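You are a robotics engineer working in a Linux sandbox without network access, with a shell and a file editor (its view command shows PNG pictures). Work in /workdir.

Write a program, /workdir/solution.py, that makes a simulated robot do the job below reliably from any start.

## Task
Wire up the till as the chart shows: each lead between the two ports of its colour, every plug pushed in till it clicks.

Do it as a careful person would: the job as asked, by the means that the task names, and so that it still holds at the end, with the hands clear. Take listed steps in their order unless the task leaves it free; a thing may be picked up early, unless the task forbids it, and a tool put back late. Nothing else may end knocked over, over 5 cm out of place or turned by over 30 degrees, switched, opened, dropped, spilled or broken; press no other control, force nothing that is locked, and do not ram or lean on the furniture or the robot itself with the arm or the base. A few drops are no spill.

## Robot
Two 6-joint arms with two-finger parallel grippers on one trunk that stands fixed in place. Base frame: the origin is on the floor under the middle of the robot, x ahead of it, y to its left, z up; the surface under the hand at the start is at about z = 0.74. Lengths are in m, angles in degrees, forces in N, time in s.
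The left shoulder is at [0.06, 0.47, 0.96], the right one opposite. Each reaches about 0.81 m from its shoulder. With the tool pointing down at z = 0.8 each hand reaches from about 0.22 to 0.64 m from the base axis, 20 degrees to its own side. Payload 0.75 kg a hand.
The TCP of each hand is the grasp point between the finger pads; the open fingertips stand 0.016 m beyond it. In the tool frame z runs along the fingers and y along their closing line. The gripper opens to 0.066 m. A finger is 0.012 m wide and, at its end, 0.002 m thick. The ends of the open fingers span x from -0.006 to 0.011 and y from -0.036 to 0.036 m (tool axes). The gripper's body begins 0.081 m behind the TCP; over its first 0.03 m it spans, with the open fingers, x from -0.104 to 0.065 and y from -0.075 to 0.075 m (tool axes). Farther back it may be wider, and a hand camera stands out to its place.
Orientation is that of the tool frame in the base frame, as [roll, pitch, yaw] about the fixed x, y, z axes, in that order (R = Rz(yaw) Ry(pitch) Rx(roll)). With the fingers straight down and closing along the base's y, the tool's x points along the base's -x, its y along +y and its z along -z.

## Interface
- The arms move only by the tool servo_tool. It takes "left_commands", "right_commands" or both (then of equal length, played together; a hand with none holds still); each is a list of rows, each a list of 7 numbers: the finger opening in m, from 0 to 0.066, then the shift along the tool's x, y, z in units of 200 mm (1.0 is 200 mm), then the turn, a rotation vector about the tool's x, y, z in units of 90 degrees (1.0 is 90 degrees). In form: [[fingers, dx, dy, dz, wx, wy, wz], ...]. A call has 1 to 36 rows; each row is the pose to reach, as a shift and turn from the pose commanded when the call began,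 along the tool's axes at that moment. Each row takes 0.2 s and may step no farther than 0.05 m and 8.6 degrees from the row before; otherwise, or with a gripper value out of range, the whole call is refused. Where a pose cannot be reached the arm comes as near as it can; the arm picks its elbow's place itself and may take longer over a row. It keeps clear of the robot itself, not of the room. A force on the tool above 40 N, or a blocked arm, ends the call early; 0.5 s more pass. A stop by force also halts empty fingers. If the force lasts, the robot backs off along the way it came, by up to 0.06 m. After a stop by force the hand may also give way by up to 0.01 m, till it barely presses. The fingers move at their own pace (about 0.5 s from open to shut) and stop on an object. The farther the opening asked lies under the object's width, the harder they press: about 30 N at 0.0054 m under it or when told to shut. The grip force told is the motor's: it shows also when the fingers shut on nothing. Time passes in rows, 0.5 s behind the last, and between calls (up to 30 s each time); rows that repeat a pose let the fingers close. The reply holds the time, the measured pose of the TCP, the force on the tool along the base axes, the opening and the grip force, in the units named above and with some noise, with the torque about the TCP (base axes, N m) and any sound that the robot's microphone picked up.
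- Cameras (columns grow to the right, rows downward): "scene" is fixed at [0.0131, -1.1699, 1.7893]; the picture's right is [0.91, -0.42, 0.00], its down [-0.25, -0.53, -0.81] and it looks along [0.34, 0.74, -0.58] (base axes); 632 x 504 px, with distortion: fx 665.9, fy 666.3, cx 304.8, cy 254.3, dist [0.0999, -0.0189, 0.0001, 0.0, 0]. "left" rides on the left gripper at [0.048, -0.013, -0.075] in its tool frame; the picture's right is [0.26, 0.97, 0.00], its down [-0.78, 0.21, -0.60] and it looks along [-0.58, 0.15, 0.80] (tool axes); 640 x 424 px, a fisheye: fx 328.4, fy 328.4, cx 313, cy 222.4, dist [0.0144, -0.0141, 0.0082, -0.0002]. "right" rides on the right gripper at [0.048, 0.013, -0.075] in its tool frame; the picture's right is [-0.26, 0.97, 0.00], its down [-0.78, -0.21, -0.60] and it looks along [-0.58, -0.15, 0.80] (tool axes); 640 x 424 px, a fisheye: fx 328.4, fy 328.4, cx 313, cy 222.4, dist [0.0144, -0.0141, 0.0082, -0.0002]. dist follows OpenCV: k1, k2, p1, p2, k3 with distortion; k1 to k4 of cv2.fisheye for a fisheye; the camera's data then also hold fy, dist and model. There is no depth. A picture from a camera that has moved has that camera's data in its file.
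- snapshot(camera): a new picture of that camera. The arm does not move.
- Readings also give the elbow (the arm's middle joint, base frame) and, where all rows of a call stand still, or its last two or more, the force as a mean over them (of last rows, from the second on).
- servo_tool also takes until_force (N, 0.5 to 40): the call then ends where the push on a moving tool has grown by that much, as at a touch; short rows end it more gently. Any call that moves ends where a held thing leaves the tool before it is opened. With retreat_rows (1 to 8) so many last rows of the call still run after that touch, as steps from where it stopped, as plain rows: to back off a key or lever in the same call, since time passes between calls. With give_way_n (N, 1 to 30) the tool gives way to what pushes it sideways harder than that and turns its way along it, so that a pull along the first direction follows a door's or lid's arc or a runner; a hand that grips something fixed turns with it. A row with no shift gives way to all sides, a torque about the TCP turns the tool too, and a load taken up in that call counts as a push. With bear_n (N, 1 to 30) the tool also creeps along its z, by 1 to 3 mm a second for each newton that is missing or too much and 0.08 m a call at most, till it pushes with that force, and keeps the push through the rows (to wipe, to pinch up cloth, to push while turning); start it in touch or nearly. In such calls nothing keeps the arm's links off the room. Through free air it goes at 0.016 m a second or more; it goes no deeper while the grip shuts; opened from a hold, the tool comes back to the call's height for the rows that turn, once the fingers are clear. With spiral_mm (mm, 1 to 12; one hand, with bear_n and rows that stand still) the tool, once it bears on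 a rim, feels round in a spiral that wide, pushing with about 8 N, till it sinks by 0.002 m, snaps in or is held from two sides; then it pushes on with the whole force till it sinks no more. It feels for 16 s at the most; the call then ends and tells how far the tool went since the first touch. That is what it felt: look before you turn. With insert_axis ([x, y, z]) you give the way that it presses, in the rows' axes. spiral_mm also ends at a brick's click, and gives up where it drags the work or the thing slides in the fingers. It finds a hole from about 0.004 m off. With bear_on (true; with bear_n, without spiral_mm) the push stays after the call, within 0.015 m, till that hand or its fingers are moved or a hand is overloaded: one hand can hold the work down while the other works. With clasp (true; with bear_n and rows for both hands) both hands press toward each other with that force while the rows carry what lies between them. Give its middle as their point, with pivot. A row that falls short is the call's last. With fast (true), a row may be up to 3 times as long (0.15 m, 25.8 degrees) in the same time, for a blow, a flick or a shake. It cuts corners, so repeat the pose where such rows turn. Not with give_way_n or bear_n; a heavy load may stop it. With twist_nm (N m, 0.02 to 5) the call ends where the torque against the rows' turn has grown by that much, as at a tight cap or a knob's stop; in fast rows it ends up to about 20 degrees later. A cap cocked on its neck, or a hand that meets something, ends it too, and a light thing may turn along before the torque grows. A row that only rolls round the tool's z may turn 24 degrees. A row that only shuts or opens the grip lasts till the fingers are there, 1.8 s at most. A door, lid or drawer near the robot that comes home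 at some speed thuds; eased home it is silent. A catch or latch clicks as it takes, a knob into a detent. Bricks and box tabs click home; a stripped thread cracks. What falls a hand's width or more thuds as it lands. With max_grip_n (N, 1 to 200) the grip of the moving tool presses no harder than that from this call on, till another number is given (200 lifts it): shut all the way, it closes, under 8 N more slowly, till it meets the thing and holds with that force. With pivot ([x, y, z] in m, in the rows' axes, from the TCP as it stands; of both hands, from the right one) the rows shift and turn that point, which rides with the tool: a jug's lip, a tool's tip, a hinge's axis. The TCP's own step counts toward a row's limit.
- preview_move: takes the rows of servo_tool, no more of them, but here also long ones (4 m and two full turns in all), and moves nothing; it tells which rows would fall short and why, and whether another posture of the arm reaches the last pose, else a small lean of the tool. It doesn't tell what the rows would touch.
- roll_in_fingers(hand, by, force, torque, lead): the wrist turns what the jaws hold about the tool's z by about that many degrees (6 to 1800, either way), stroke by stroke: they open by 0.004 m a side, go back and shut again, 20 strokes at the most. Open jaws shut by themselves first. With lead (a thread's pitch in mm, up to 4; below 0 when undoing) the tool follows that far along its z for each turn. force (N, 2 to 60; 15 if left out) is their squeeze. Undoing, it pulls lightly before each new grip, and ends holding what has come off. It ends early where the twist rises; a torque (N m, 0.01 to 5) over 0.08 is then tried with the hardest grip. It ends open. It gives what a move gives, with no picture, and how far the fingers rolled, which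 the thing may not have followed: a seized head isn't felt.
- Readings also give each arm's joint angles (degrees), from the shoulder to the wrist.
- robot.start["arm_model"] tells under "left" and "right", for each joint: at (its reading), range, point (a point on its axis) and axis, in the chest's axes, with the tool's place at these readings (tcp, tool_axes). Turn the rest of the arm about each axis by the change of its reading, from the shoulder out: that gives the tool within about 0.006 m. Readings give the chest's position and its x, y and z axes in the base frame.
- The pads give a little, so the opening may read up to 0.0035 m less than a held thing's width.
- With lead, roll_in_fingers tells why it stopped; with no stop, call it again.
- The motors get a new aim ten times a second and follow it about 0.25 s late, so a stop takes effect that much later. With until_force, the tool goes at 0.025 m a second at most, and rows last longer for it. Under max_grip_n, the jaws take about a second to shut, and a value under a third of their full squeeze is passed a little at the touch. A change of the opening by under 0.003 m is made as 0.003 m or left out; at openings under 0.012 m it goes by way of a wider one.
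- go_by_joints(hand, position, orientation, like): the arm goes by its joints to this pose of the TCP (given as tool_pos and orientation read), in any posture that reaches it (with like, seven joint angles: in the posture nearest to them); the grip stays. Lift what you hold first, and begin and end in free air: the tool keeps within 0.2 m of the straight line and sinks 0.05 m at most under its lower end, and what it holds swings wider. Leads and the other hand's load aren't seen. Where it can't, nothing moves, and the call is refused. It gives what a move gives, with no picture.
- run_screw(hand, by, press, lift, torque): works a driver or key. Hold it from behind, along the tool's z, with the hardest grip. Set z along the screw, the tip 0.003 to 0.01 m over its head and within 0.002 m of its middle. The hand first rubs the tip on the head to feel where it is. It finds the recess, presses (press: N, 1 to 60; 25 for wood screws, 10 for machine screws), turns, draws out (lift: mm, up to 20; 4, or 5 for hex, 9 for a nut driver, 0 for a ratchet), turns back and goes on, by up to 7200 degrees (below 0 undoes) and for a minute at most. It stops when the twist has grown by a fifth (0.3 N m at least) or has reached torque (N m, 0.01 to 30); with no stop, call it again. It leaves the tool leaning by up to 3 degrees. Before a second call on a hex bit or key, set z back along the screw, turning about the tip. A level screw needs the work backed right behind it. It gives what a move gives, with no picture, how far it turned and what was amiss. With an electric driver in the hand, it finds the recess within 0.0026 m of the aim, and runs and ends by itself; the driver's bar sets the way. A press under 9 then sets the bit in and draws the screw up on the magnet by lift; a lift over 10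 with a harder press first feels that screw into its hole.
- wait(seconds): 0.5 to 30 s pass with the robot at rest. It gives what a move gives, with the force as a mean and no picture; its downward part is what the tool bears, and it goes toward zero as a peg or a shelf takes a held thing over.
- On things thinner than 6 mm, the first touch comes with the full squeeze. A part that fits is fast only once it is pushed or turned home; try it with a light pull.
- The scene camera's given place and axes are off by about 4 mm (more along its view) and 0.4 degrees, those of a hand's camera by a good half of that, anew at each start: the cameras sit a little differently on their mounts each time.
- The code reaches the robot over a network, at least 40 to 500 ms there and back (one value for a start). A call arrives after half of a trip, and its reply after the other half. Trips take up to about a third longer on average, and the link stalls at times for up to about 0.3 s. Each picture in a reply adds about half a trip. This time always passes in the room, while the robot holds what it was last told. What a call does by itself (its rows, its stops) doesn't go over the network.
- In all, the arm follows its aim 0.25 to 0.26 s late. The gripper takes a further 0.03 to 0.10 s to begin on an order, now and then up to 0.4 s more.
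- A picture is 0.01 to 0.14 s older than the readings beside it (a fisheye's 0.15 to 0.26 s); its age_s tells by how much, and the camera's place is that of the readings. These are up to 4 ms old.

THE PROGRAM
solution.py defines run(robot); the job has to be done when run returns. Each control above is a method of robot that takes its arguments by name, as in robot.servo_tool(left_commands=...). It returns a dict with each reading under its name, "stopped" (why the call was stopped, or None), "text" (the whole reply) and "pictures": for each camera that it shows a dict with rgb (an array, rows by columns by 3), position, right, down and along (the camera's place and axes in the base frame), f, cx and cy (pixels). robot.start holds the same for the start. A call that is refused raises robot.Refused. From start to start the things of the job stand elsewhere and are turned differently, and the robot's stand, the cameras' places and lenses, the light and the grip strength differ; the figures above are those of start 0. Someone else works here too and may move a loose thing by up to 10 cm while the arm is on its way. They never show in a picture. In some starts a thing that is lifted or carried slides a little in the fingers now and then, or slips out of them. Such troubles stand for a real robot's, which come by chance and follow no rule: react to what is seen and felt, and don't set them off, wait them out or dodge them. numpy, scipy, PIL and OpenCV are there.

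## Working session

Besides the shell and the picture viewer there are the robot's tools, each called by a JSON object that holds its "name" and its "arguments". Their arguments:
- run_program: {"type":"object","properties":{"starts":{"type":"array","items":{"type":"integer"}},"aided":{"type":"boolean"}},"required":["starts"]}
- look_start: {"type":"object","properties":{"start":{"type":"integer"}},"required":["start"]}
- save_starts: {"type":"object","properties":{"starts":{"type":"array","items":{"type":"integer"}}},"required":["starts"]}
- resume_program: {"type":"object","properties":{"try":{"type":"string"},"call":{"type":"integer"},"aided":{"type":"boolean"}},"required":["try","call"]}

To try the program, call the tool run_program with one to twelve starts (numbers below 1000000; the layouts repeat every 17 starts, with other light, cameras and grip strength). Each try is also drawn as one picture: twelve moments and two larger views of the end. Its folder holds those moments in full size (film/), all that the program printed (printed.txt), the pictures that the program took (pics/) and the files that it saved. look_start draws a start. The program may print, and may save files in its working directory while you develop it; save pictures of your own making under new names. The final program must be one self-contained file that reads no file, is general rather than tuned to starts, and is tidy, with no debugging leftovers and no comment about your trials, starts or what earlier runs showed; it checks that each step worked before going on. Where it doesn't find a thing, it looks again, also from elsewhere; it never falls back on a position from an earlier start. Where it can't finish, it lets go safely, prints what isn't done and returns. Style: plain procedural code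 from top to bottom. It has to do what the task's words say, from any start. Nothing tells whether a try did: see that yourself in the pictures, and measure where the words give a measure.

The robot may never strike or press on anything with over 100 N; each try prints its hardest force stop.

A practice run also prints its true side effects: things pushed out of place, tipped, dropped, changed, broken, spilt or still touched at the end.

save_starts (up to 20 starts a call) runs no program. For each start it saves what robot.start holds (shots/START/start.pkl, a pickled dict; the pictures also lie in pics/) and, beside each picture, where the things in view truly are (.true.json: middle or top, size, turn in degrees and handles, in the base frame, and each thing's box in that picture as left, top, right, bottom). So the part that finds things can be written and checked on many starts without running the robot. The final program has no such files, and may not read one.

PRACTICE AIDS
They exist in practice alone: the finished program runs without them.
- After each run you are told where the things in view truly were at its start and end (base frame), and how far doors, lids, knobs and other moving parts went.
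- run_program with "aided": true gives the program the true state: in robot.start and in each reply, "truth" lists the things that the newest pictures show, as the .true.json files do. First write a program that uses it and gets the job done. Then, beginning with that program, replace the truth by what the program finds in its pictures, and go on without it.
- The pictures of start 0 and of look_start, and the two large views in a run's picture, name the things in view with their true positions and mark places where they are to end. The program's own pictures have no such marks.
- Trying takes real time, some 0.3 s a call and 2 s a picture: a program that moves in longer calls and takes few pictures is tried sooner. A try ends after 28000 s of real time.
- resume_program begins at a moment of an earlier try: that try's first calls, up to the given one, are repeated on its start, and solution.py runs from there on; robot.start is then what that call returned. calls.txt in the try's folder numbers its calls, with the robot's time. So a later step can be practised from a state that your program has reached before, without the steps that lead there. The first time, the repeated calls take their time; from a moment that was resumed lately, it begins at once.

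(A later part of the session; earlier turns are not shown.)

```bash
cd /workdir; cat src/f_act.py
```

```text
# ---------------------------------------------------------------- looking for things

def view_from(robot, hand, place):
    take_turn(robot, hand)
    travel(robot, hand, post(hand, *place))
    return look(robot, hand)


def survey(robot):
    """Looks over the table with both hands' cameras, learns the arms' errors and finds the devices and the plugs."""
    views = []
    for places in (POSTS[:6], POSTS[6:]):
        views += [view_from(robot, hand, place) for hand in HANDS[::-1] for place in places]
        marks = calibrate(views)
        if place_devices(marks, views):
            for view in views:
                take_in(view)
            find_snags(views)
            return
    raise RuntimeError("the eight ports were not all found")


def search(robot, colour):
    """Looks from one post after another, near the colour's cord first, till one of its loose plugs shows."""
    cord = GRID[CORDS == COLOURS.index(colour) + 1]
    middle = np.median(cord, axis=0) if len(cord) else np.zeros(3)
    for hand, place in sorted(itertools.product(HANDS, POSTS), key=lambda p: gap(post(p[0], *p[1]), frame(middle))):
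        take_in(view_from(robot, hand, place))
        if LOOSE[colour]:
            return


def forget(plug):
    LOOSE[plug["colour"]] = [p for p in LOOSE[plug["colour"]] if gap(p["pose"], plug["pose"]) > 0.013]


def posts_before(pose):
    """The nearer hand, and the posts from which it can look at this spot on a device's face."""
    hand = min(HANDS, key=lambda hand: gap(pose, frame(ARM[hand]["shoulder"])))
    x, y = pose[:2, 3] * [1, SIDE[hand]]
    near = [(max(x - back, 0.3), y + aside, 0.88, 0, 35) for back in (0.12, 0.17) for aside in (0, 0.06, -0.06)]
    return hand, [place for place in near if joint_room(readings_for(hand, post(hand, *place))) > 0] + POSTS


def find_again(robot, port):
    """Looks at a device from before it, and then from the posts, till its port shows."""
    hand, places = posts_before(port_pose(port))
    for place in places:
        take_in(view_from(robot, hand, place))
        if not port["lost"]:
            return
    port["lost"] = False
    raise RuntimeError(f"the {port['colour']} port of the {port['device']} was not found again")


def inspect(robot):
    """Looks at every port with the fingers wide open, so that a plug that has come out again is noticed."""
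    HEARD.clear()
    for port in PORTS:
        hand, places = posts_before(port_pose(port))
        ARM[hand]["opening"] = 0.066
        take_in(view_from(robot, hand, places[0]))


def sight(robot, hand, plug, swerve):
    """The plug as a new picture shows it, if it has not moved far or turned by more than so many degrees."""
    view, colour = look(robot, hand), plug["colour"]
    near = [p for p in take_in(view) if p["colour"] == colour and gap(p["pose"], plug["pose"]) < 0.02]
    seen = [p for p in near if p["pose"][:3, 0] @ plug["pose"][:3, 0] >= np.cos(swerve * RAD)]
    if seen:
        return min(seen, key=lambda p: gap(p["pose"], plug["pose"]))
    pose, rim = fit(view, colour, plug_rim, plug["pose"], (0.003, 0.003, 0.003, 3, 3, 3), (10, 7, 4, 3, 2, 1.5))
    filled = plug_look(view, colour, pose)[0]
    if filled > 0.55 and rim + 0.04 * filled > 0.067:
        return dict(plug, pose=pose)
    if not near:
        forget(plug)
    raise RuntimeError(f"the {colour} plug is not where it was")


def sight_in_air(view, colour, guess):
    """The pose of a plug that is held by its cord near this pose."""
    fits = []
    for turn in itertools.product((0, -25, 25), (0, -15, 15, -30, 30), (0, -15, 15, -30, 30)):
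        swung = guess @ twist_frame(np.r_[CORD_END, np.array(turn) * RAD]) @ frame(-CORD_END)
        pose, rim = fit(view, colour, plug_rim, swung, (0.003, 0.004, 0.004, 8, 8, 8), (12, 8, 5, 3, 2, 1.5))
        fits.append((rim + 0.03 * plug_look(view, colour, pose)[0] - 0.4 * gap(pose, guess), pose))
    merit, pose = max(fits, key=lambda f: f[0])
    if merit < 0.065:
        raise RuntimeError(f"the {colour} plug does not show in the air")
    return pose


def squared(held, on_side):
    """A plug's pose in the tool's frame as shut fingers leave it: in the middle, with its sides along the pads."""
    pitch = np.arctan2(held[2, 0], -held[0, 0])
    return frame(held[:3, 3] * [1, 0, 1], tool_turn(0, pitch).T @ rot_x(on_side * np.pi / 2 + (held[0, 0] > 0) * np.pi))


def without(view, colour, doubtful):
    """The view less these points of a colour's outline."""
    return dict(view, edges={colour: [part[~doubtful] for part in view["edges"][colour]]})


def off_finger(view, colour, side):
    """How many pixels each point of a colour's outline lies off that finger's edge, toward the other finger."""
    hand = view["hand"]
    ends = apply(inverse(view["camera"]) @ true_tool(hand, view["joints"]), (FINGER_EDGE + [0, ARM[hand]["width"] / 2, 0]) * [1, side, 1])
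    return view["edges"][colour][0] @ unit(np.cross(*ends)) * -side * view["lens"]["f"]


def check_load(view):
    """Measures how the held plug sits in the fingers. False if the picture does not show that clearly."""
    arm = ARM[view["hand"]]
    load, tool, fits = arm["load"], true_tool(view["hand"], view["joints"]), []
    colour, near = load["colour"], np.sign(arm["mount"][1, 3])
    if arm["width"] < 0.014:
        view = without(view, colour, off_finger(view, colour, near) < MARGIN)
    spread = np.array([0.003, 0.002, 0.003, 0.5, 5, 0.5])[[0, 2, 1, 3, 5, 4] if load["on_side"] else range(6)]
    for pitch, x, z in itertools.product((0, -12, 12, -25, 25, -40, 40), (0, -0.004, 0.004), (0, 0.004, -0.004)):
        slid = frame(PAD + [x, 0, z], rot_y(pitch * RAD)) @ frame(-PAD) @ squared(load["pose"], load["on_side"])
        pose, rim = fit(view, colour, plug_rim, tool @ slid, spread)
        body, boot, _ = plug_look(view, colour, pose)
        fits.append((rim + 0.03 * body + 0.02 * boot, pose))
        if fits[0][0] > 0.095:
            break
    merit, pose = max(fits, key=lambda f: f[0])
    held = inverse(tool) @ pose
    clear = merit > np.interp(held[2, 0], (0.45, 0.65), (0.075, 0.062))  # a steep grip shows the plug from behind, with less rim
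    if clear:
        load["pose"] = held
    return clear


def check_port(view, port):
    """Measures where the port is, by the part of its rim that neither the fingers nor the held plug cut off.
    False if the picture does not show it near its place."""
    colour, fits = port["colour"], []
    camera = inverse(true_tool(view["hand"], view["joints"]) @ ARM[view["hand"]]["load"]["pose"]) @ view["camera"]
    hidden = plug_rim(colour, camera[:3, 3], view["edges"][colour][0] @ camera[:3, :3].T)[0] < 0.0012
    view = without(view, colour, hidden | (np.minimum(off_finger(view, colour, 1), off_finger(view, colour, -1)) < MARGIN))
    for x, y in itertools.product((0, 0.006, -0.006), (0, 0.004, -0.004, 0.008, -0.008)):
        guess = port_pose(port) @ frame((x, y, 0))
        fits.append(fit(view, colour, plate_rim, guess, (0.005, 0.005, 0.001, 0.3, 0.3, 1)))
        if fits[0][1] > 0.06:
            break
    pose, rim = max(fits, key=lambda f: f[1])
    if rim > 0.035:
        sight_line = (pose - view["camera"])[:3, 3]
        note_port(port, shifted(pose, 0.5 * sight_line * (PORT_Z - pose[2, 3]) / min(sight_line[2], -0.04)))
    return rim > 0.035


def near_cords(mask):
    """The middle lines of what is as thick in a picture as a cord at the fingertips."""
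    thick = ndimage.distance_transform_edt(mask)
    return (thick > 5.5) & (thick > ndimage.maximum_filter(thick, 3) - 0.6) & (ndimage.maximum_filter(thick, 25) < 11)


def caught_cord(low, high):
    """Whether another lead's cord has come up with the fingers: it shows beside them before and after lifting, as thick as ever."""
    hand = high["hand"]
    tips = to_pixels(high["lens"], apply(inverse(high["camera"]) @ true_tool(hand, high["joints"]), PAD))
    near = cv2.circle(np.zeros(high["wood"].shape, np.uint8), np.int32(tips).tolist(), 75, 1, -1) > 0
    return any(np.sum(near & near_cords(mask) & ndimage.binary_dilation(near_cords(low["mask"][colour]), iterations=12)) > 3
               for colour, mask in high["mask"].items() if colour != ARM[hand]["load"]["colour"])


def by_body(hand):
    """Whether the fingers' opening fits the held plug's body lying flat, and whether it fits it on edge."""
    arm = ARM[hand]
    return [abs(arm["width"] + 0.001 - 2 * half) < 0.0018 for half in BODY[arm["load"]["colour"]][1:]]


# ---------------------------------------------------------------- handling a plug

def judge_load(view):
    """Notes how the plug sits in the fingers, and whether they hold it firmly and alone. False if it does not show there."""
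    load = ARM[view["hand"]]["load"]
    flat, edgewise = by_body(view["hand"])
    if flat or edgewise:
        load["on_side"], load["pose"] = not flat, squared(load["pose"], not flat)
    shows = check_load(view)
    load["firm"] = shows and (flat or edgewise) and not load["tangled"]
    return shows


def lift(robot, plug, grip, run_in=0.012):
    """Shuts the fingers on a plug or a cord and lifts it.
    What has the wrong width, does not show as the plug or may have another lead pinched in with it is left on the table."""
    hand, pose = grip["hand"], grasp_pose(plug, grip)
    arm, by_cord = ARM[hand], grip["along"] == BY_CORD or "only cord" in plug
    widths = CORD_WIDTHS if by_cord else (0.003 if grip["along"] == BY_BOOT else 0.007, 2 * BODY[plug["colour"]][1] + 0.005)
    go_straight(robot, hand, backed(pose, run_in), backed(pose, 0.004), step=0.006)
    set_down(robot, hand, pose)
    set_fingers(robot, hand, 0.0)
    if widths[0] < arm["width"] < widths[1]:
        pose, low = true_tool(hand), look(robot, hand)
        held = inverse(pose) @ plug["pose"]
        arm["load"] = {"colour": plug["colour"], "on_side": plug["on_side"], "port": grip["port"], "firm": False,
                       "pose": shifted(held, (0, -held[1, 3], 0)) if grip["along"] == BY_CORD else squared(held, plug["on_side"])}
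        points, boxes = hand_points(arm["width"]), obstacles()
        rises = [shifted(backed(pose, back), (0, 0, 0.055 + back * pose[2, 2])) for back in (0, 0.03, 0.06)]
        go_straight(robot, hand, max(rises, key=lambda rise: min(0.005, *(hand_room(hand, stop, points, boxes)
                                                                           for stop in between(pose, rise, 0.015, 1)))))
        high = look(robot, hand)
        if arm["width"] < CORD_WIDTHS[0]:
            arm["load"] = None
            raise RuntimeError(f"the {plug['colour']} lead slipped out of the fingers")
        arm["load"]["tangled"] = caught_cord(low, high)
        if (by_cord or judge_load(high)) and not arm["load"]["tangled"] or grip["along"] > BY_BOOT and any(by_body(hand)):
            return
        go_straight(robot, hand, shifted(pose, (0, 0, 0.004)), step=0.012)
    let_go(robot, hand, max(arm["width"] + 0.008, grip_opening(plug, grip)))
    raise RuntimeError(f"the fingers did not shut on the {plug['colour']} lead alone")


def hand_over(robot, giver):
    """Passes a plug that is on edge, and held by its cord, to the other hand, which takes it by its wide sides. Gives that hand."""
    taker, load = other_hand(giver), ARM[giver]["load"]
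    colour, (plug, given, taken) = load["colour"], choose_meeting(giver)
    ARM[taker]["opening"], opening = PEEK, 2 * BODY[colour][1] + 0.014
    travel(robot, giver, plug @ inverse(given))
    plug = true_tool(giver) @ given
    travel(robot, taker, backed(plug @ inverse(taken), 0.07))
    try:
        for back in (0.025, 0.003):
            plug = sight_in_air(look(robot, taker), colour, plug)
            ARM[taker]["opening"] = opening
            go_straight(robot, taker, backed(plug @ inverse(taken), back), step=0.008)
        nudge(robot, taker, plug @ inverse(taken))
        set_fingers(robot, taker, 0.0)
        ARM[taker]["load"] = dict(load, on_side=False, pose=squared(inverse(true_tool(taker)) @ plug, False))
        if not by_body(taker)[0]:
            raise RuntimeError(f"the {taker} fingers did not shut on the {colour} plug's wide sides")
    except RuntimeError:
        let_go(robot, taker, opening)
        raise
    let_go(robot, giver, 0.016)
    take_turn(robot, taker)
    judge_load(look(robot, taker))
    return taker


def pick(robot, plug, grip):
    """Takes the plug off the table. Gives the hand that then has it; that arm's load tells how it is held."""
    hand, colour = grip["hand"], plug["colour"]
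    arm = ARM[hand]
    MISSES.append((plug["pose"], grip))
    take_turn(robot, hand)
    arm["opening"] = PEEK
    travel(robot, hand, backed(grasp_pose(plug, grip), 0.07))
    plug = sight(robot, hand, plug, 180)
    planned = MISSES.pop()[1]
    grip = choose_grip(plug, [hand])
    MISSES.append((plug["pose"], grip or planned))
    if grip is None or grip["cost"] > planned["cost"] + 5:
        raise RuntimeError(f"the {hand} hand cannot take the {colour} plug well")
    arm["opening"] = grip_opening(plug, grip)
    if abs(frame_twist(inverse(true_tool(hand)) @ backed(grasp_pose(plug, grip), 0.07)) / np.repeat([0.015, 0.2], 3)).max() > 1:
        travel(robot, hand, backed(grasp_pose(plug, grip), 0.07))
    go_straight(robot, hand, backed(grasp_pose(plug, grip), 0.022))
    if grip["along"] != BY_CORD:
        plug = sight(robot, hand, plug, 20)
    lift(robot, plug, grip)
    forget(plug)
    if grip["along"] == BY_CORD:
        hand = hand_over(robot, hand)
    MISSES.pop()
    return hand


def let_go(robot, hand, opening):
    """Opens the fingers, draws them back and looks at what they have left."""
    ease_off(robot, hand)
    ARM[hand]["load"] = None
    set_fingers(robot, hand, opening)
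    draw_back(robot, hand, 0.065)
    view = look(robot, hand)
    take_in(view)
    return view


def lower_load(robot, hand, rest):
    go_straight(robot, hand, shifted(rest, (0, 0, 0.005)), step=0.012)
    set_down(robot, hand, shifted(rest, (0, 0, 0.001)))


def lay_down(robot, hand):
    """Lays the held plug on the table, where it is easy to take to its port."""
    arm = ARM[hand]
    take_turn(robot, hand)
    rest = choose_rest(hand)
    travel(robot, hand, shifted(rest, (0, 0, 0.045)))
    try:
        lower_load(robot, hand, rest)
    finally:
        let_go(robot, hand, max(arm["width"], 2 * BODY[arm["load"]["colour"]][1]) + 0.012)


def regrip(robot, rest, grip):
    """Sets the held plug on the table and shifts the fingers on it. They open so little that it cannot spring away."""
    hand = grip["hand"]
    arm = ARM[hand]
    travel(robot, hand, shifted(rest, (0, 0, 0.045)))
    lower_load(robot, hand, rest)
    ease_off(robot, hand)
    colour, pose = arm["load"]["colour"], true_tool(hand) @ arm["load"]["pose"]
    plug = {"colour": colour, "on_side": False, "pose": lying_plug(colour, *pose[:2, 3], heading(pose), False)}
    arm["load"] = None
    set_fingers(robot, hand, grip_opening(plug, grip))
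    lift(robot, plug, grip, run_in=0.005)


def fetch(robot, colour):
    """Takes a lead by its cord near the loose end, and draws a plug that is hidden or hard to take into the open."""
    hands = HANDS
    for _ in range(2):
        stretch, grip, along = choose_stretch(colour, hands)
        hands = hand, = [grip["hand"]]
        take_turn(robot, hand)
        ARM[hand]["opening"] = PEEK
        travel(robot, hand, backed(grasp_pose(stretch, grip), 0.07))
        take_in(look(robot, hand))
    MISSES.append((stretch["pose"], grip))
    seen = [other for other in cord_stretches(colour, apply(stretch["pose"], np.array([0.1, 0, 0])))
            if gap(other["pose"], stretch["pose"]) < 0.012]
    if not seen:
        raise RuntimeError(f"the {colour} cord is not where it was")
    stretch = min(seen, key=lambda other: gap(other["pose"], stretch["pose"]))
    pose = grasp_pose(stretch, grip)
    goal = shifted(pose, choose_pull(hand, stretch, pose, along))
    ARM[hand]["opening"] = grip_opening(stretch, grip)
    lift(robot, stretch, grip)
    LOOSE[colour].clear()
    try:
        go_straight(robot, hand, shifted(goal, (0, 0, 0.055)), shifted(goal, (0, 0, 0.008)), step=0.012)
    finally:
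        let_go(robot, hand, 0.03)


def bite(hand):
    """How far (m) the fingertips reach below the middle of the held plug."""
    return -apply(inverse(ARM[hand]["load"]["pose"]), finger_points(0, 4))[:, 2].min()


def ports_in_reach(hand):
    """The ports that the held plug can go into, held as it is."""
    load = ARM[hand]["load"]
    if not load["firm"] or load["on_side"] or bite(hand) < -0.002 or load["pose"][0, 0] > -0.55 or load["pose"][2, 0] < 0.05:
        return []
    return [port for port in ports_for(load) if port_room(hand, port, load["pose"]) > -1]


def held_tip(hand):
    """Where the held plug's tip is in the tool's frame."""
    load = ARM[hand]["load"]
    return apply(load["pose"], np.array([BODY[load["colour"]][0] + TIP[load["colour"]], 0, 0]))


def tip_in_port(hand, port):
    return apply(inverse(port_pose(port)) @ true_tool(hand), held_tip(hand))


def line_up(robot, hand, port, off):
    """Brings the plug up before the port, measuring both anew on the way. False if it has to be taken anew."""
    load = ARM[hand]["load"]
    tight = spare_cord(load["colour"], seated(port) @ frame((-0.07, 0, 0))) < 0
    depths = (-0.043, -0.032, -0.024) if tight else (-0.062, -0.042, -0.026)
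    travel(robot, hand, tool_at_port(port, load["pose"], depths[0], off + [0, 0.008]))
    for depth, above in zip(depths[1:], (0.004, 0.002)):
        go_straight(robot, hand, tool_at_port(port, load["pose"], depth, off + [0, above]), step=0.008)
        view = look(robot, hand)
        load["firm"] = check_load(view)
        if not any(other is port for other in ports_in_reach(hand)):
            return False
        if not check_port(view, port):
            port["lost"] = True
            raise RuntimeError(f"the {port['colour']} port of the {port['device']} is not where it was")
    return True


def creep(robot, hand, port, shift):
    """Moves the aim by a shift along the port's axes.
    The shoulder and the elbow have much play, so they only ever turn the way that leads into the port."""
    arm, axes = ARM[hand], port_pose(port)[:3, :3]
    step, inward = (readings_for(hand, shifted(true_tool(hand), axes @ s)) - arm["joints"] for s in (shift, [0.001, 0, 0]))
    way = np.r_[np.sign(step[0]) if abs(step[0]) > 0.05 * RAD else arm["way"][0], np.sign(inward[1:3]), arm["way"][3:]]
    step[1:3] *= step[1:3] * way[1:3] > 0
    step += 0.6 * (way != arm["way"]) * way * (LAG[1] - LAG[0])
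    arm["way"] = way
    step_aim(robot, hand, step)


def touch(robot, hand, port, off):
    """Creeps along the port's axis by sight till the tip meets something."""
    arm = ARM[hand]
    free = [arm["force"]]
    while len(free) < 15 and (tip := tip_in_port(hand, port))[0] < -0.004:
        creep(robot, hand, port, [np.clip(-0.4 * tip[0], 0.002, 0.005), *0.6 * (off - tip[1:])])
        free.append(arm["force"])
    for _ in range(14):
        tip = tip_in_port(hand, port)
        if (np.median(free[-4:], axis=0) - arm["force"]) @ port_pose(port)[:3, 0] > 1.2 or tip[0] > 0.005:
            return
        creep(robot, hand, port, [0.001, *0.4 * (off - tip[1:])])


def clicked():
    """Whether a plug has been heard to snap home, and not to pop out again."""
    sounds = " ".join(HEARD)
    return sounds.rfind("snap") > sounds.rfind("pop")


def press(robot, hand, port, wiggle, rises, spare=0.0, way=0.022):
    """Works the plug in with a wiggle, which takes much less force than a plain push, and for this way (m) at the most.
    Round by round the push grows by these rises (N), or else by what is spare while the plug makes little headway.
    True if the plug has entered but is not home yet."""
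    arm, inward = ARM[hand], port_pose(port)[:3, 0]
    first = depth = tip_in_port(hand, port)[0]
    moved = sag = 0.0
    for count, rise in enumerate(rises):
        extra = min(1.2, spare) if moved < 0.0005 and not rise else 0.0
        spare -= extra
        sag, sagged = max(0, -0.0015 - tip_in_port(hand, port)[2]), sag
        shift = inward * moved + [0, 0, 2.3 * sag - 2 * sagged]
        step = readings_for(hand, shifted(true_tool(hand), shift)) - arm["joints"]
        step += (rise + extra) * inward @ jacobian(hand, held_tip(hand)) / STIFFNESS
        aim = pose_for(hand, joints_for(hand, arm["aim"]) + step)
        send(robot, hand, [aim @ frame(turn=rot_z(angle)) for angle in wiggle] + [aim] * 2)
        moved = max(0, tip_in_port(hand, port)[0] - depth)
        depth += moved
        entered = depth > 0.005 or depth - first > 0.003
        if clicked() or depth - first > way or count >= 4 and not entered:
            break
    return entered and not clicked()


def press_home(robot, hand, port):
    """Presses till the click. The printer is light, so for a hard push the other hand holds it down, if there is room for that."""
    helper, light = other_hand(hand), port["device"] == "printer"
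    hold = choose_hold(helper) if light else None
    if hold is None:
        wide = light and port["tries"] % 2 == 0
        press(robot, hand, port, WIDE_WIGGLE if wide else WIGGLE, (3, 2) + (0,) * 22, DEVICES[port["device"]]["push"] - 5,
              0.027 if wide else TIP[port["colour"]] + 0.007)
    elif press(robot, hand, port, WIGGLE, (3, 2, 0, 0, 0), way=TIP[port["colour"]]):
        ARM[helper]["opening"] = 0.004
        travel(robot, helper, shifted(hold, (0, 0, 0.04)))
        try:
            go_straight(robot, helper, shifted(hold, (0, 0, -0.004)), step=0.008)
            step_aim(robot, helper, np.array([0, 0, -14]) @ jacobian(helper, PAD) / STIFFNESS)
            press(robot, hand, port, FINE_WIGGLE, (4, 4, 2, 2, 0, 2, 0, 0), way=0.012)
            ease_off(robot, hand)
        finally:
            ease_off(robot, helper)
            go_straight(robot, helper, shifted(hold, (0, 0, 0.04)))
            take_turn(robot, hand)


def pull_out(robot, hand, port):
    here, outward = true_tool(hand), -port_pose(port)[:3, 0]
    angles = np.tile(WIGGLE, 2 if tip_in_port(hand, port)[0] > 0.005 else 0)
    wiggles = [shifted(here, outward * 0.0003 * k) @ frame(turn=rot_z(angle)) for k, angle in enumerate(angles)]
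    go_straight(robot, hand, *wiggles, shifted(here, outward * 0.04), step=0.005)


def plug_in(robot, hand, port):
    """Puts the held plug into the port, or backs away with it if that fails."""
    off = np.array(AIM_OFFSETS[port["tries"] % len(AIM_OFFSETS)])
    if not line_up(robot, hand, port, off):
        return
    port["tries"] += 1
    HEARD.clear()
    touch(robot, hand, port, off)
    try:
        press_home(robot, hand, port)
    except RuntimeError as trouble:
        print(f"The push was cut short: {trouble}.")
    ease_off(robot, hand)
    if clicked():
        port["wired"] = True
        let_go(robot, hand, ARM[hand]["width"] + 0.011)
    else:
        pull_out(robot, hand, port)


def deliver(robot, hand):
    """Takes the held plug to a port, with a better grip first if it needs one."""
    for count in range(5):
        if not ARM[hand]["load"]:
            return
        ports = ports_in_reach(hand)
        if (not ports or count == 0 and bite(hand) < 0.0015) and by_body(hand)[0] and (way := choose_regrip(hand)):
            regrip(robot, *way)
        elif ports:
            plug_in(robot, hand, ports[0])
        else:
            return
```

```bash
cd /workdir; cat src/g_main.py; cat dev/build.sh dev/q.py dev/trace.py dev/rec.py
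```

```text
# ---------------------------------------------------------------- the job

def urgency(plug):
    """A plug that lies close to a device or to the deck is best taken before other leads get in the way."""
    place = plug["pose"][:3, 3]
    return np.clip(150 * (0.09 - clearance(place[None], device_boxes())), 0, 6) + np.clip(300 * (DECK[0] + 0.076 - place[0]), 0, 14)


def next_plug(robot, rounds):
    """The plug to take next, and the grip for it: easy ones first, and a lead that is begun before the others."""
    open_colours = [colour for colour in COLOURS if empty_ports(colour)]
    ranks = {colour: 2.5 * len(empty_ports(colour)) + 0.5 * ORDER.index(colour) + 2 * max(0, rounds[colour] - 4)
             for colour in open_colours}
    first = min(ranks, key=ranks.get)
    if not LOOSE[first]:
        rounds[first] += 1
        search(robot, first)
    plugs = [plug for colour in open_colours for plug in LOOSE[colour] if sum(gap(plug["pose"], pose) < 0.02 for pose, _ in MISSES) < 4]
    choices = [(ranks[plug["colour"]] + grip["cost"] - urgency(plug), plug, grip) for plug in plugs
               for grip in [choose_grip(plug)] if grip and grip["cost"] < 9 + rounds[plug["colour"]]]
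    if not LOOSE[first] or not choices:
        rounds[first] += 1
        fetch(robot, first)
        raise RuntimeError(f"the {first} lead had to be moved first")
    return min(choices, key=lambda choice: choice[0])[1:]


def empty_hands(robot):
    """After a mishap: a plug that is still held is laid down, and both hands come up clear of things."""
    for hand, arm in ARM.items():
        if arm["load"] and arm["width"] < CORD_WIDTHS[0]:
            arm["load"] = None
        if true_tool(hand)[2, 3] < 0.8:
            ease_off(robot, hand)
            if not arm["load"] and arm["opening"] == 0:
                set_fingers(robot, hand, arm["width"] + 0.012)
            if arm["load"]:
                go_straight(robot, hand, shifted(true_tool(hand), -0.03 * (true_tool(hand) @ arm["load"]["pose"])[:3, 0]))
            draw_back(robot, hand, 0.045)
        if arm["load"]:
            lay_down(robot, hand)
        arm["opening"] = max(arm["opening"], 0.03)


def wire_up(robot):
    rounds = dict.fromkeys(COLOURS, 0)
    for _ in range(40):
        try:
            empty_hands(robot)
            if all(port["wired"] for port in PORTS) or "pop" in " ".join(HEARD):
                inspect(robot)
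            if all(port["wired"] for port in PORTS) or any(port["tries"] > 10 for port in PORTS):
                return
            for port in PORTS:
                if port["lost"]:
                    find_again(robot, port)
            plug, grip = next_plug(robot, rounds)
            rounds[plug["colour"]] += 1
            deliver(robot, pick(robot, plug, grip))
        except (RuntimeError, robot.Refused) as trouble:
            print(f"Trying again: {trouble}.")


def job(robot):
    for hand in HANDS:
        set_up_arm(robot.start, hand)
    try:
        survey(robot)
        wire_up(robot)
    except (RuntimeError, robot.Refused) as trouble:
        print(f"Giving up: {trouble}.")
    try:
        empty_hands(robot)
        for hand in HANDS:
            take_turn(robot, hand)
    except (RuntimeError, robot.Refused) as trouble:
        print(f"The hands could not be cleared: {trouble}.")
    for port in PORTS:
        if not port["wired"]:
            print(f"Not done: the {port['colour']} port of the {port['device']} has no plug.")
#!/bin/bash
# dev/build.sh experiment
cd /workdir; cat src/[a-h]_*.py dev/rec.py dev/trace.py dev/x.py dev/$1.py > solution.py; python -m py_compile solution.py && wc -l solution.py
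_send=send
def send(*a,**k):
    if len(LOG)>CAP: raise SystemError('budget')
    return _send(*a,**k)
CAP=900
trace('fetch',lambda r,c:c,lambda x,r,c:[ps(p) for p in LOOSE[c]])
trace('inspect',None,lambda x,r:[p['wired'] for p in PORTS])
def main(robot): job(robot)
_cc=caught_cord
def caught_cord(*a):
    x=_cc(*a)
    if x: print('    caught_cord')
    return x
trace('find_snags',None,lambda x,*a:{c:s for c,s in SNAGS.items() if s})
trace('choose_stretch',None,lambda x,c,h:f'{ps(x[0])} {gs(x[1])} along {x[2]:.3f}')
trace('choose_rest',None,lambda x,h:pp(RESTS[-1][1]))
trace('choose_meeting',None,lambda x,h:pp(x[0]))
trace('sight_in_air',None,lambda x,v,c,g:f"{v['hand']} {pp(x)} {(frame_twist(inverse(g)@x)*[1e3,1e3,1e3,1/RAD,1/RAD,1/RAD]).round(1)} {truth(c+' plug') or ''}")
trace('choose_pull',None,lambda x,h,s,p,a:f'{x} from {pp(p)}')
import contextlib
def main(robot):
    with open('trace.txt','w') as f, contextlib.redirect_stdout(f):
        try: job(robot)
        except Exception: traceback.print_exc(file=f)
    t=open('trace.txt').read()
    print([int(p['wired']) for p in PORTS],'retries',t.count('Trying again'),'presses',t.count('PRESS'),'Traceback' in t)
trace('regrip',lambda r,rest,g:hs(g['hand'])+' at '+pp(rest@ARM[g['hand']]['load']['pose'])+' '+gs(dict(g,cost=0)),lambda x,r,rest,g:hs(g['hand']))
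# ---- development only: tracing
def state(): return copy.deepcopy(dict(ARM=ARM,FACES=FACES,PORTS=PORTS,LOOSE=LOOSE,MISSES=MISSES,SNAGS=SNAGS,RESTS=RESTS,ENDS=ENDS))
_keep=Rec.keep
def _keep2(s,name,kw,r):
    d=_keep(s,name,kw,r); d.pop('arm'); d['state']=state()
    for p in d['pictures'].values():
        if 'rgb' in p: p['png']=cv2.imencode('.png',np.ascontiguousarray(p.pop('rgb')))[1]
    if name=='snapshot': d['cords']=np.uint8(CORDS); d['rises']=np.uint8(RISES[...,2]*1000)
    if r.get('stopped') or 'reach' in r.get('text','') or r.get('heard'): print(f'   [{len(LOG)}] !! stopped={r.get("stopped")} heard={r.get("heard")}',[l for l in r['text'].split('\n') if 'reach' in l or 'measured one' in l][:2])
    return d
Rec.keep=_keep2
def gs(g): return None if g is None else f"{g['hand']} t{g['tilt']} l{g['lean']} {'REV ' if g['reverse'] else ''}a{g['along']*1000:.0f} s{g['spare']*1000:.0f} -> {g['port'] and g['port']['device']} {g['cost']:.1f}"
def ps(p): return f"{p['colour']}{' SIDE' if p['on_side'] else ''} {pp(p['pose'])}"
def hs(hand):
    l=ARM[hand]['load']
    return None if not l else f"{(l['pose'][:3,3]*1000).round(1)} tilt {np.degrees(np.arctan2(l['pose'][2,0],-l['pose'][0,0])):.1f} side {l['on_side']} firm {l['firm']} w {ARM[hand]['width']}"
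def now(): return [d['time_s'] for d in LOG if 'time_s' in d][-1]
def truth(key):
    for d in LOG[::-1]:
        if d['pictures']: return [(t['centre'],t.get('yaw'),t.get('tilt')) for t in d.get('truth',[]) if key in t['name']]
def trace(name,before=None,after=None):
    f=globals()[name]
    def g(*a,**k):
        if before: print(f'[{len(LOG)-1}] t={now()} {name}',before(*a,**k))
        r=f(*a,**k)
        if after: print(f'[{len(LOG)-1}]    {name} ->',after(r,*a,**k))
        return r
    globals()[name]=g
def errs(): return ' | '.join(f"{h} {(e[:6]/RAD).round(1)} {(e[6:9]*1000).round(1)} {(e[9:12]/RAD).round(2)} {(e[12:15]*1000).round(1)} {(e[15:]/RAD).round(2)}" for h in HANDS for e in [ARM[h]['errors']])
trace('survey',None,lambda r,*a: errs()+'\n'+'\n'.join(f'      {n} {pp(f)}' for n,f in FACES.items())+'\n'+'\n'.join('      '+ps(p) for v in LOOSE.values() for p in v))
trace('search',lambda r,c:c)
trace('pick',lambda r,p,g:ps(p)+' '+gs(g),lambda x,r,p,g:x+' '+hs(x))
trace('find_again',lambda r,p:p['device']+pp(port_pose(p)),lambda x,r,p:pp(port_pose(p)))
trace('sight',None,lambda x,r,h,p,s:f"{ps(x)} rim {x['rim']:.3f} {truth(p['colour']+' plug') or ''}")
trace('grasp_pose') if 0 else None
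trace('check_load',None,lambda x,v:f"{x} {hs(v['hand'])}")
trace('check_port',None,lambda x,v,p:f"{x} {pp(port_pose(p))} tip {(tip_in_port(v['hand'],p)*1000).round(1) if ARM[v['hand']]['load'] else ''}")
trace('lay_down',lambda r,h:hs(h),lambda x,r,h:[ps(p) for v in LOOSE.values() for p in v])
trace('plug_in',lambda r,h,p:f"{h} {p['device']} {p['colour']} room {port_room(h,p,ARM[h]['load']['pose']):.0f}",lambda x,r,h,p:p['wired'])
_touch=touch; _press=press; _creep=creep; FREE=[0]
def tr(key,near):
    T=[t for d in LOG[::-1] if d['pictures'] for t in d.get('truth',[]) if key in t['name']][:2 if 'plug' in key else 1]
    if not T: return None
    t=min(T,key=lambda t:np.linalg.norm(t['centre']-near)); return t['centre'],t['yaw']+90,t['tilt'],t['foot_top_z']
def rel(port):
    p=tr(port['colour']+' plug',port_pose(port)[:3,3]); d=tr(port['device'],port_pose(port)[:3,3])
    if not p or not d: return '?'
    R=rot_z(d[1]*RAD); half={'printer':0.09,'scale':0.1,'till':0.1,'cash drawer':0.142}[port['device']]; v=(np.array(p[0])-d[0])@R
    return f"TRUE depth {1000*(v[0]+half+0.015+0.005+TIP[port['colour']]/2):.1f} y {1000*(v[1]-port['offset']):.1f} z {p[0][2]} plug yaw {p[1]} tilt {p[2]} dev {d[0][:2]} {d[1]}"
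def spy(f,name,robot,hand,port,*a,**kk):
    global send
    rec=[]; ax=port_pose(port)[:3,:3]; old=send; F0=[]; lead0=joints_for(hand,ARM[hand]['aim'])-ARM[hand]['joints']
    def n(*b,**k):
        old(*b,**k); t=tip_in_port(hand,port); arm=ARM[hand]
        if name=='TOUCH':
            if t[0]<-0.003 or not F0: F0.append(arm['force']); FREE[0]=np.median(F0[-4:],axis=0)
            rec[:]=['%.1f,%.1f,%.1f'%tuple(t*1000)+'(%.1f)'%((FREE[0]-arm['force'])@ax[:,0])]
        else:
            F=np.linalg.solve(jacobian(hand,held_tip(hand))[:,:3].T,(STIFFNESS*(joints_for(hand,arm['aim'])-arm['joints']-lead0))[:3])@ax
            rec.append('%.1f(%.0f)'%(t[0]*1000,t[2]*1000)); rec_last[:]=[(t*1000).round(1),((FREE[0]-arm['force'])@ax).round(0),round(np.linalg.norm(arm['force']))]
    rec_last=[]; send=n; r=None
    try: r=f(robot,hand,port,*a,**kk)
    finally: send=old; print(f'[{len(LOG)-1}]    {name}',port['device'],port['colour'],hand,' '.join(rec).replace('-0,','0,'),*rec_last,'=>',clicked())
    return r
_note=note_port
def note_port(port,pose):
    if gap(port_pose(port),pose)>0.006: print(f'[{len(LOG)-1}]    MOVED',port['device'],port['colour'],pp(port_pose(port)),'->',pp(pose))
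    _note(port,pose)
def touch(robot,hand,port,off): return spy(_touch,'TOUCH',robot,hand,port,off)
def press(robot,hand,port,*a,**k):
    r=spy(_press,'PRESS',robot,hand,port,*a,**k)
    if 'truth' in LOG[0]:
        listen(robot.snapshot(camera=hand)); print('         ',rel(port))
    return r
def restore(path,call):
    L=pickle.load(open(path+'/log.pkl','rb')); S=L[call+1]['state']
    ARM.update(S['ARM']); FACES.update(S['FACES']); LOOSE.update(S['LOOSE']); SNAGS.update(S.get('SNAGS',{})); RESTS[:]=S.get('RESTS',[]); ENDS.update(S.get('ENDS',{})); MISSES[:]=S['MISSES']; PORTS[:]=S['PORTS']; [p.setdefault('lost',False) for p in PORTS]
    CORDS[:]=[d['cords'] for d in L[:call+2] if 'cords' in d][-1]; RISES[...,2]=([0]+[d['rises']/1000 for d in L[:call+2] if 'rises' in d])[-1]
# ---- development only
import pickle, time, copy, traceback
np.set_printoptions(precision=4,suppress=True,linewidth=200)
LOG=[]
class Rec:
    def __init__(s,robot):
        s.r=robot; s.start=robot.start; s.Refused=robot.Refused; s.n=0
        LOG.append(s.keep('start',{},robot.start))
    def keep(s,name,kw,r):
        d=dict(r); d['pictures']={c:dict(p) for c,p in r.get('pictures',{}).items()}; d['call']=name; d['kw']=kw; d['arm']=copy.deepcopy(ARM); return d
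    def __getattr__(s,name):
        def f(**kw):
            r=getattr(s.r,name)(**kw); s.n+=1; LOG.append(s.keep(name,kw,r)); return r
        return f
def dump(): pickle.dump(LOG,open('log.pkl','wb'))
def extra(r): return [l for l in r['text'].split('\n') if l.split(':')[0] not in r or 'reach' in l or 'heard' in l or 'went' in l or 'stopped' in l]
def show(tag,r,h,ref=None):
    T=true_tool(h); a=ARM[h]
    e='' if ref is None else (frame_twist(inverse(ref)@T)*[1e3,1e3,1e3,1/RAD,1/RAD,1/RAD]).round(1)
    print(f'[{len(LOG)-1}]',tag,h,'t',r['time_s'],(T[:3,3]*1000).round(1),e,'dq',((a['joints']-joints_for(h,a['aim']))/RAD).round(2),'F',r.get(h+'_mean force',r[h+'_ft_force']),'w',r[h+'_gripper_width'],r[h+'_gripper_force'],r['stopped'],extra(r))
def pp(T): return f"{(T[:3,3]*1000).round(1)} {Rotation.from_matrix(T[:3,:3]).as_euler('xyz',degrees=True).round(1)}"
def run(robot):
    try: main(Rec(robot))
    except Exception: traceback.print_exc(file=__import__('sys').stdout)
    dump()
```

```bash
cd /workdir; sed -n 70,135p src/b_vision.py; cat dev/an.py dev/s.sh dev/v.py dev/x.py; ls runs | tail -5
```

```text
    view["covered"] = {colour: ndimage.binary_dilation(coloured & ~mask, iterations=2) & ~mask for colour, mask in view["mask"].items()}
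    view["camera"] = true_camera(hand, view["joints"])
    return view


# ---------------------------------------------------------------- fitting plugs and ports to outlines

def box_distance(points, half, rounding):
    over = abs(points) - np.array(half) + rounding
    return np.linalg.norm(np.maximum(over, 0), axis=-1) + np.minimum(over.max(axis=-1), 0) - rounding


def plug_distance(colour, points):
    behind = -points[..., 0] - BODY[colour][0]
    cone = np.hypot(points[..., 1], points[..., 2]) - BOOT[1] + (BOOT[1] - BOOT[2]) * behind / BOOT[0]
    boot = np.maximum(cone, np.maximum(behind - BOOT[0], -behind - 0.002))
    return np.minimum(box_distance(points, BODY[colour], ROUNDING), boot)


def slope(distance, points):
    return unit(np.stack([distance(points + d) - distance(points - d) for d in np.eye(points.shape[1]) * 2e-4], axis=1))


def plug_rim(colour, eye, rays):
    """For each ray: by how much it misses the plug, where it comes nearest, and the outward direction there."""
    depth, span = -rays @ eye, 0.03
    for count in (21, 7, 7):
        trials = depth[:, None] + np.linspace(-span, span, count)
        miss = plug_distance(colour, eye + trials[..., None] * rays[:, None])
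        depth, span = trials[np.arange(len(rays)), miss.argmin(axis=1)], 2 * span / (count - 1)
    points = eye + depth[:, None] * rays
    out = slope(lambda p: plug_distance(colour, p), points)
    out = unit(out - rays * np.sum(out * rays, axis=1, keepdims=True))
    on_plug = points[:, 0] > 0.002 - BODY[colour][0] - BOOT[0]
    return np.where(on_plug, miss.min(axis=1) + 0.0008 * depth, 1.0), points, out


def plate_distance(colour, points):
    return np.maximum(box_distance(points, PLATE[:2], PLATE[2]), -box_distance(points, HOLE[colour][:2], HOLE[colour][2]))


def plate_rim(colour, eye, rays):
    depth = -eye[0] / np.maximum(rays[:, 0], 1e-3)
    points = eye + depth[:, None] * rays
    flat = np.c_[np.zeros(len(rays)), slope(lambda p: plate_distance(colour, p), points[:, 1:])]
    out = unit(np.cross(np.cross([1, 0, 0], flat), rays))
    lean = np.sum(out * flat, axis=1)
    return plate_distance(colour, points[:, 1:]) * abs(lean) - 0.0009 * depth, points, out * np.sign(lean)[:, None]


def fit(view, colour, rim, guess, spread, gates=(6, 4, 3, 2, 1.5, 1.5), start=None):
    """Moves a pose till its shape lies on the colour's outline. The spread tells how far (m) and by how
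    many degrees it may be off the guess, along its own axes. Gives the pose and the length of rim matched (m)."""
    rays, outs = view["edges"][colour]
    pose = guess if start is None else start
    toward = apply(inverse(view["camera"]), pose[:3, 3])
    near = (np.linalg.norm(np.cross(rays, toward), axis=1) < 0.036) & (rays @ toward > 0)
    rays, outs = rays[near], outs[near]
    pixel = np.linalg.norm(toward) / view["lens"]["f"]
    firmness = 1 / (np.array(spread) * [1, 1, 1, RAD, RAD, RAD]) ** 2
    if len(rays) < 12:
        return pose, 0.0
    for gate in gates:
        camera = inverse(pose) @ view["camera"]
        miss, points, out = rim(colour, camera[:3, 3], rays @ camera[:3, :3].T)
        agrees = np.sum(out * (outs @ camera[:3, :3].T), axis=1) > 0.7
exec(open('dev/lib.py').read())
def jac(hand,q):
    T=pose_for(hand,q); J=np.zeros((6,6))
    for j in range(6):
        U=pose_for(hand,q+np.eye(6)[j]*1e-5)
        J[:3,j]=(U[:3,3]-T[:3,3])/1e-5; J[3:,j]=Rotation.from_matrix(U[:3,:3]@T[:3,:3].T).as_rotvec()/1e-5
    return J
def table(L):
    ARM.update(L[1]['state']['ARM']); R=[]
    cmd={h:read_pose(L[0],h) for h in HANDS}; last={h:joints_for(h,cmd[h]) for h in HANDS}
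    for i,d in enumerate(L):
        if d['call']!='servo_tool': continue
        for h in HANDS:
            if h+'_commands' not in d['kw']: continue
            row=np.array(d['kw'][h+'_commands'][-1]); T=read_pose(d,h); q=joints_for(h,T)
            mine=d['state']['ARM'][h]['aim']@twist_frame(np.r_[row[1:4]*0.2,row[4:]*np.pi/2])
            cmd[h]=T if 'measured one' in d['text'] else cmd[h]@twist_frame(np.r_[row[1:4]*0.2,row[4:]*np.pi/2])
            W=np.r_[d.get(h+'_mean force',d[h+'_ft_force']),d[h+'_ft_torque']]
            R.append(dict(i=i,h=h,q=q,mv=q-last[h],dq=joints_for(h,mine)-q,dq2=joints_for(h,cmd[h])-q,tau=-jac(h,q).T@W,W=W,n=len(d['kw'][h+'_commands']),T=T)); last[h]=q
    return R
def jw(hand,q):
    f=lambda q: backed(pose_for(hand,q),ARM[hand]['tool'])[:3,3]
    return np.array([(f(q+np.eye(6)[j]*1e-5)-f(q))/1e-5 for j in range(3)]).T
def load(run): return pickle.load(open(glob.glob(f'runs/{run}*/log.pkl')[0],'rb'))
def setstate(S):
    ARM.update(S['ARM']); FACES.clear(); FACES.update(S['FACES']); LOOSE.update(S['LOOSE']); SNAGS.update(S.get('SNAGS',{})); RESTS[:]=S.get('RESTS',[]); ENDS.update(S.get('ENDS',{})); MISSES[:]=S['MISSES']; PORTS[:]=S['PORTS']; [p.setdefault('lost',False) for p in PORTS]
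def getview(L,i):
    setstate(L[i]['state']); (h,p),=L[i]['pictures'].items(); p=dict(p); p['rgb']=cv2.imdecode(p['png'],1); return make_view(h,p),p['rgb']
def overlay(v,rgb,c,plugs=(),ports=(),box=(60,300,150,470),k=2,edges=True):
    im=cv2.resize(np.ascontiguousarray(np.uint8(np.clip(255*(rgb[box[0]:box[1],box[2]:box[3],::-1]/255.)**0.7,0,255))),None,fx=k,fy=k,interpolation=cv2.INTER_CUBIC)
    def px(P): return np.int32(((to_pixels(v['lens'],P)-[box[2],box[0]]+0.5)*k-0.5)*8)
    C=inverse(v['camera'])
    if edges:
        for p in px(v['edges'][c][0]): cv2.circle(im,tuple(int(x) for x in p),4,(255,255,255),-1,cv2.LINE_AA,3)
    for T in plugs:
        for part in plug_points(c): cv2.polylines(im,[cv2.convexHull(px(apply(C@T,part)))],True,(255,0,255),1,cv2.LINE_AA,3)
    for T in ports:
        for a,b in (PLATE[:2],HOLE[c][:2]):
            cv2.polylines(im,[px(apply(C@T,np.array([[0,a*s,b*t] for s,t in((1,1),(1,-1),(-1,-1),(-1,1))])))],True,(0,255,255),1,cv2.LINE_AA,3)
    return im
def pp(T): return f"{(T[:3,3]*1000).round(1)} {Rotation.from_matrix(T[:3,:3]).as_euler('xyz',degrees=True).round(1)}"
def gs(g): return None if g is None else f"{g['hand']} t{g['tilt']} l{g['lean']} {'REV ' if g['reverse'] else ''}a{g['along']*1000:.0f} s{g['spare']*1000:.0f} -> {g['port'] and g['port']['device']} {g['cost']:.1f}"
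def ps(p): return f"{p['colour']}{' SIDE' if p['on_side'] else ''} {pp(p['pose'])}"
def at(L,i):
    setstate(L[i]['state']); CORDS[:]=[d['cords'] for d in L[:i+3] if 'cords' in d][-1]
    RISES[...,2]=([0]+[d['rises']/1000 for d in L[:i+3] if 'rises' in d])[-1]
#!/bin/bash
# short story of a run
cd /workdir; d=$(ls -d runs/${1}* | tail -1); echo $d; grep -E "t=[0-9.]+ (pick|fetch|search|find_again|plug_in|regrip)|Trying|!! stopped=stopped|reach|MOVED|PRESS|pop|Not done|Giving|lay_down ->|regrip ->|snags" $(ls $d/trace.txt $d/printed.txt 2>/dev/null | tail -1) | sed -E 's/ +/ /g; s/t=[0-9.]+ //; s/Trying again: /  X /; s/\[ /[/g' | awk -v a=${2:-0} -v b=${3:-9999} '{ if (match($0,/\[[0-9]+\]/)) n=substr($0,RSTART+1,RLENGTH-2)+0; if (n>=a && n<=b) print }' | cut -c1-${4:-150}
# view logged pictures: dev/v.py RUN i j k ...
exec(open('dev/an.py').read())
L=load(sys.argv[1]); ims=[]
for i in map(int,sys.argv[2:]):
    while not L[i]['pictures']: i+=1
    v,rgb=getview(L,i); rgb=np.uint8(255*(rgb/255.)**0.75)
    im=draw(v,rgb,[p for ps in LOOSE.values() for p in ps],[port_pose(p) for p in PORTS if p['device'] in FACES and apply(inverse(v['camera']),port_pose(p)[:3,3])[2]>0.02])
    cv2.putText(im,f'{i} {v["hand"]}',(5,20),0,0.7,(255,255,255),2); ims.append(im)
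sheet(ims,c=min(len(ims),2 if len(ims)<=4 else 3))

079_start34
079_start37
079_start39
080_start33
080_start34
```

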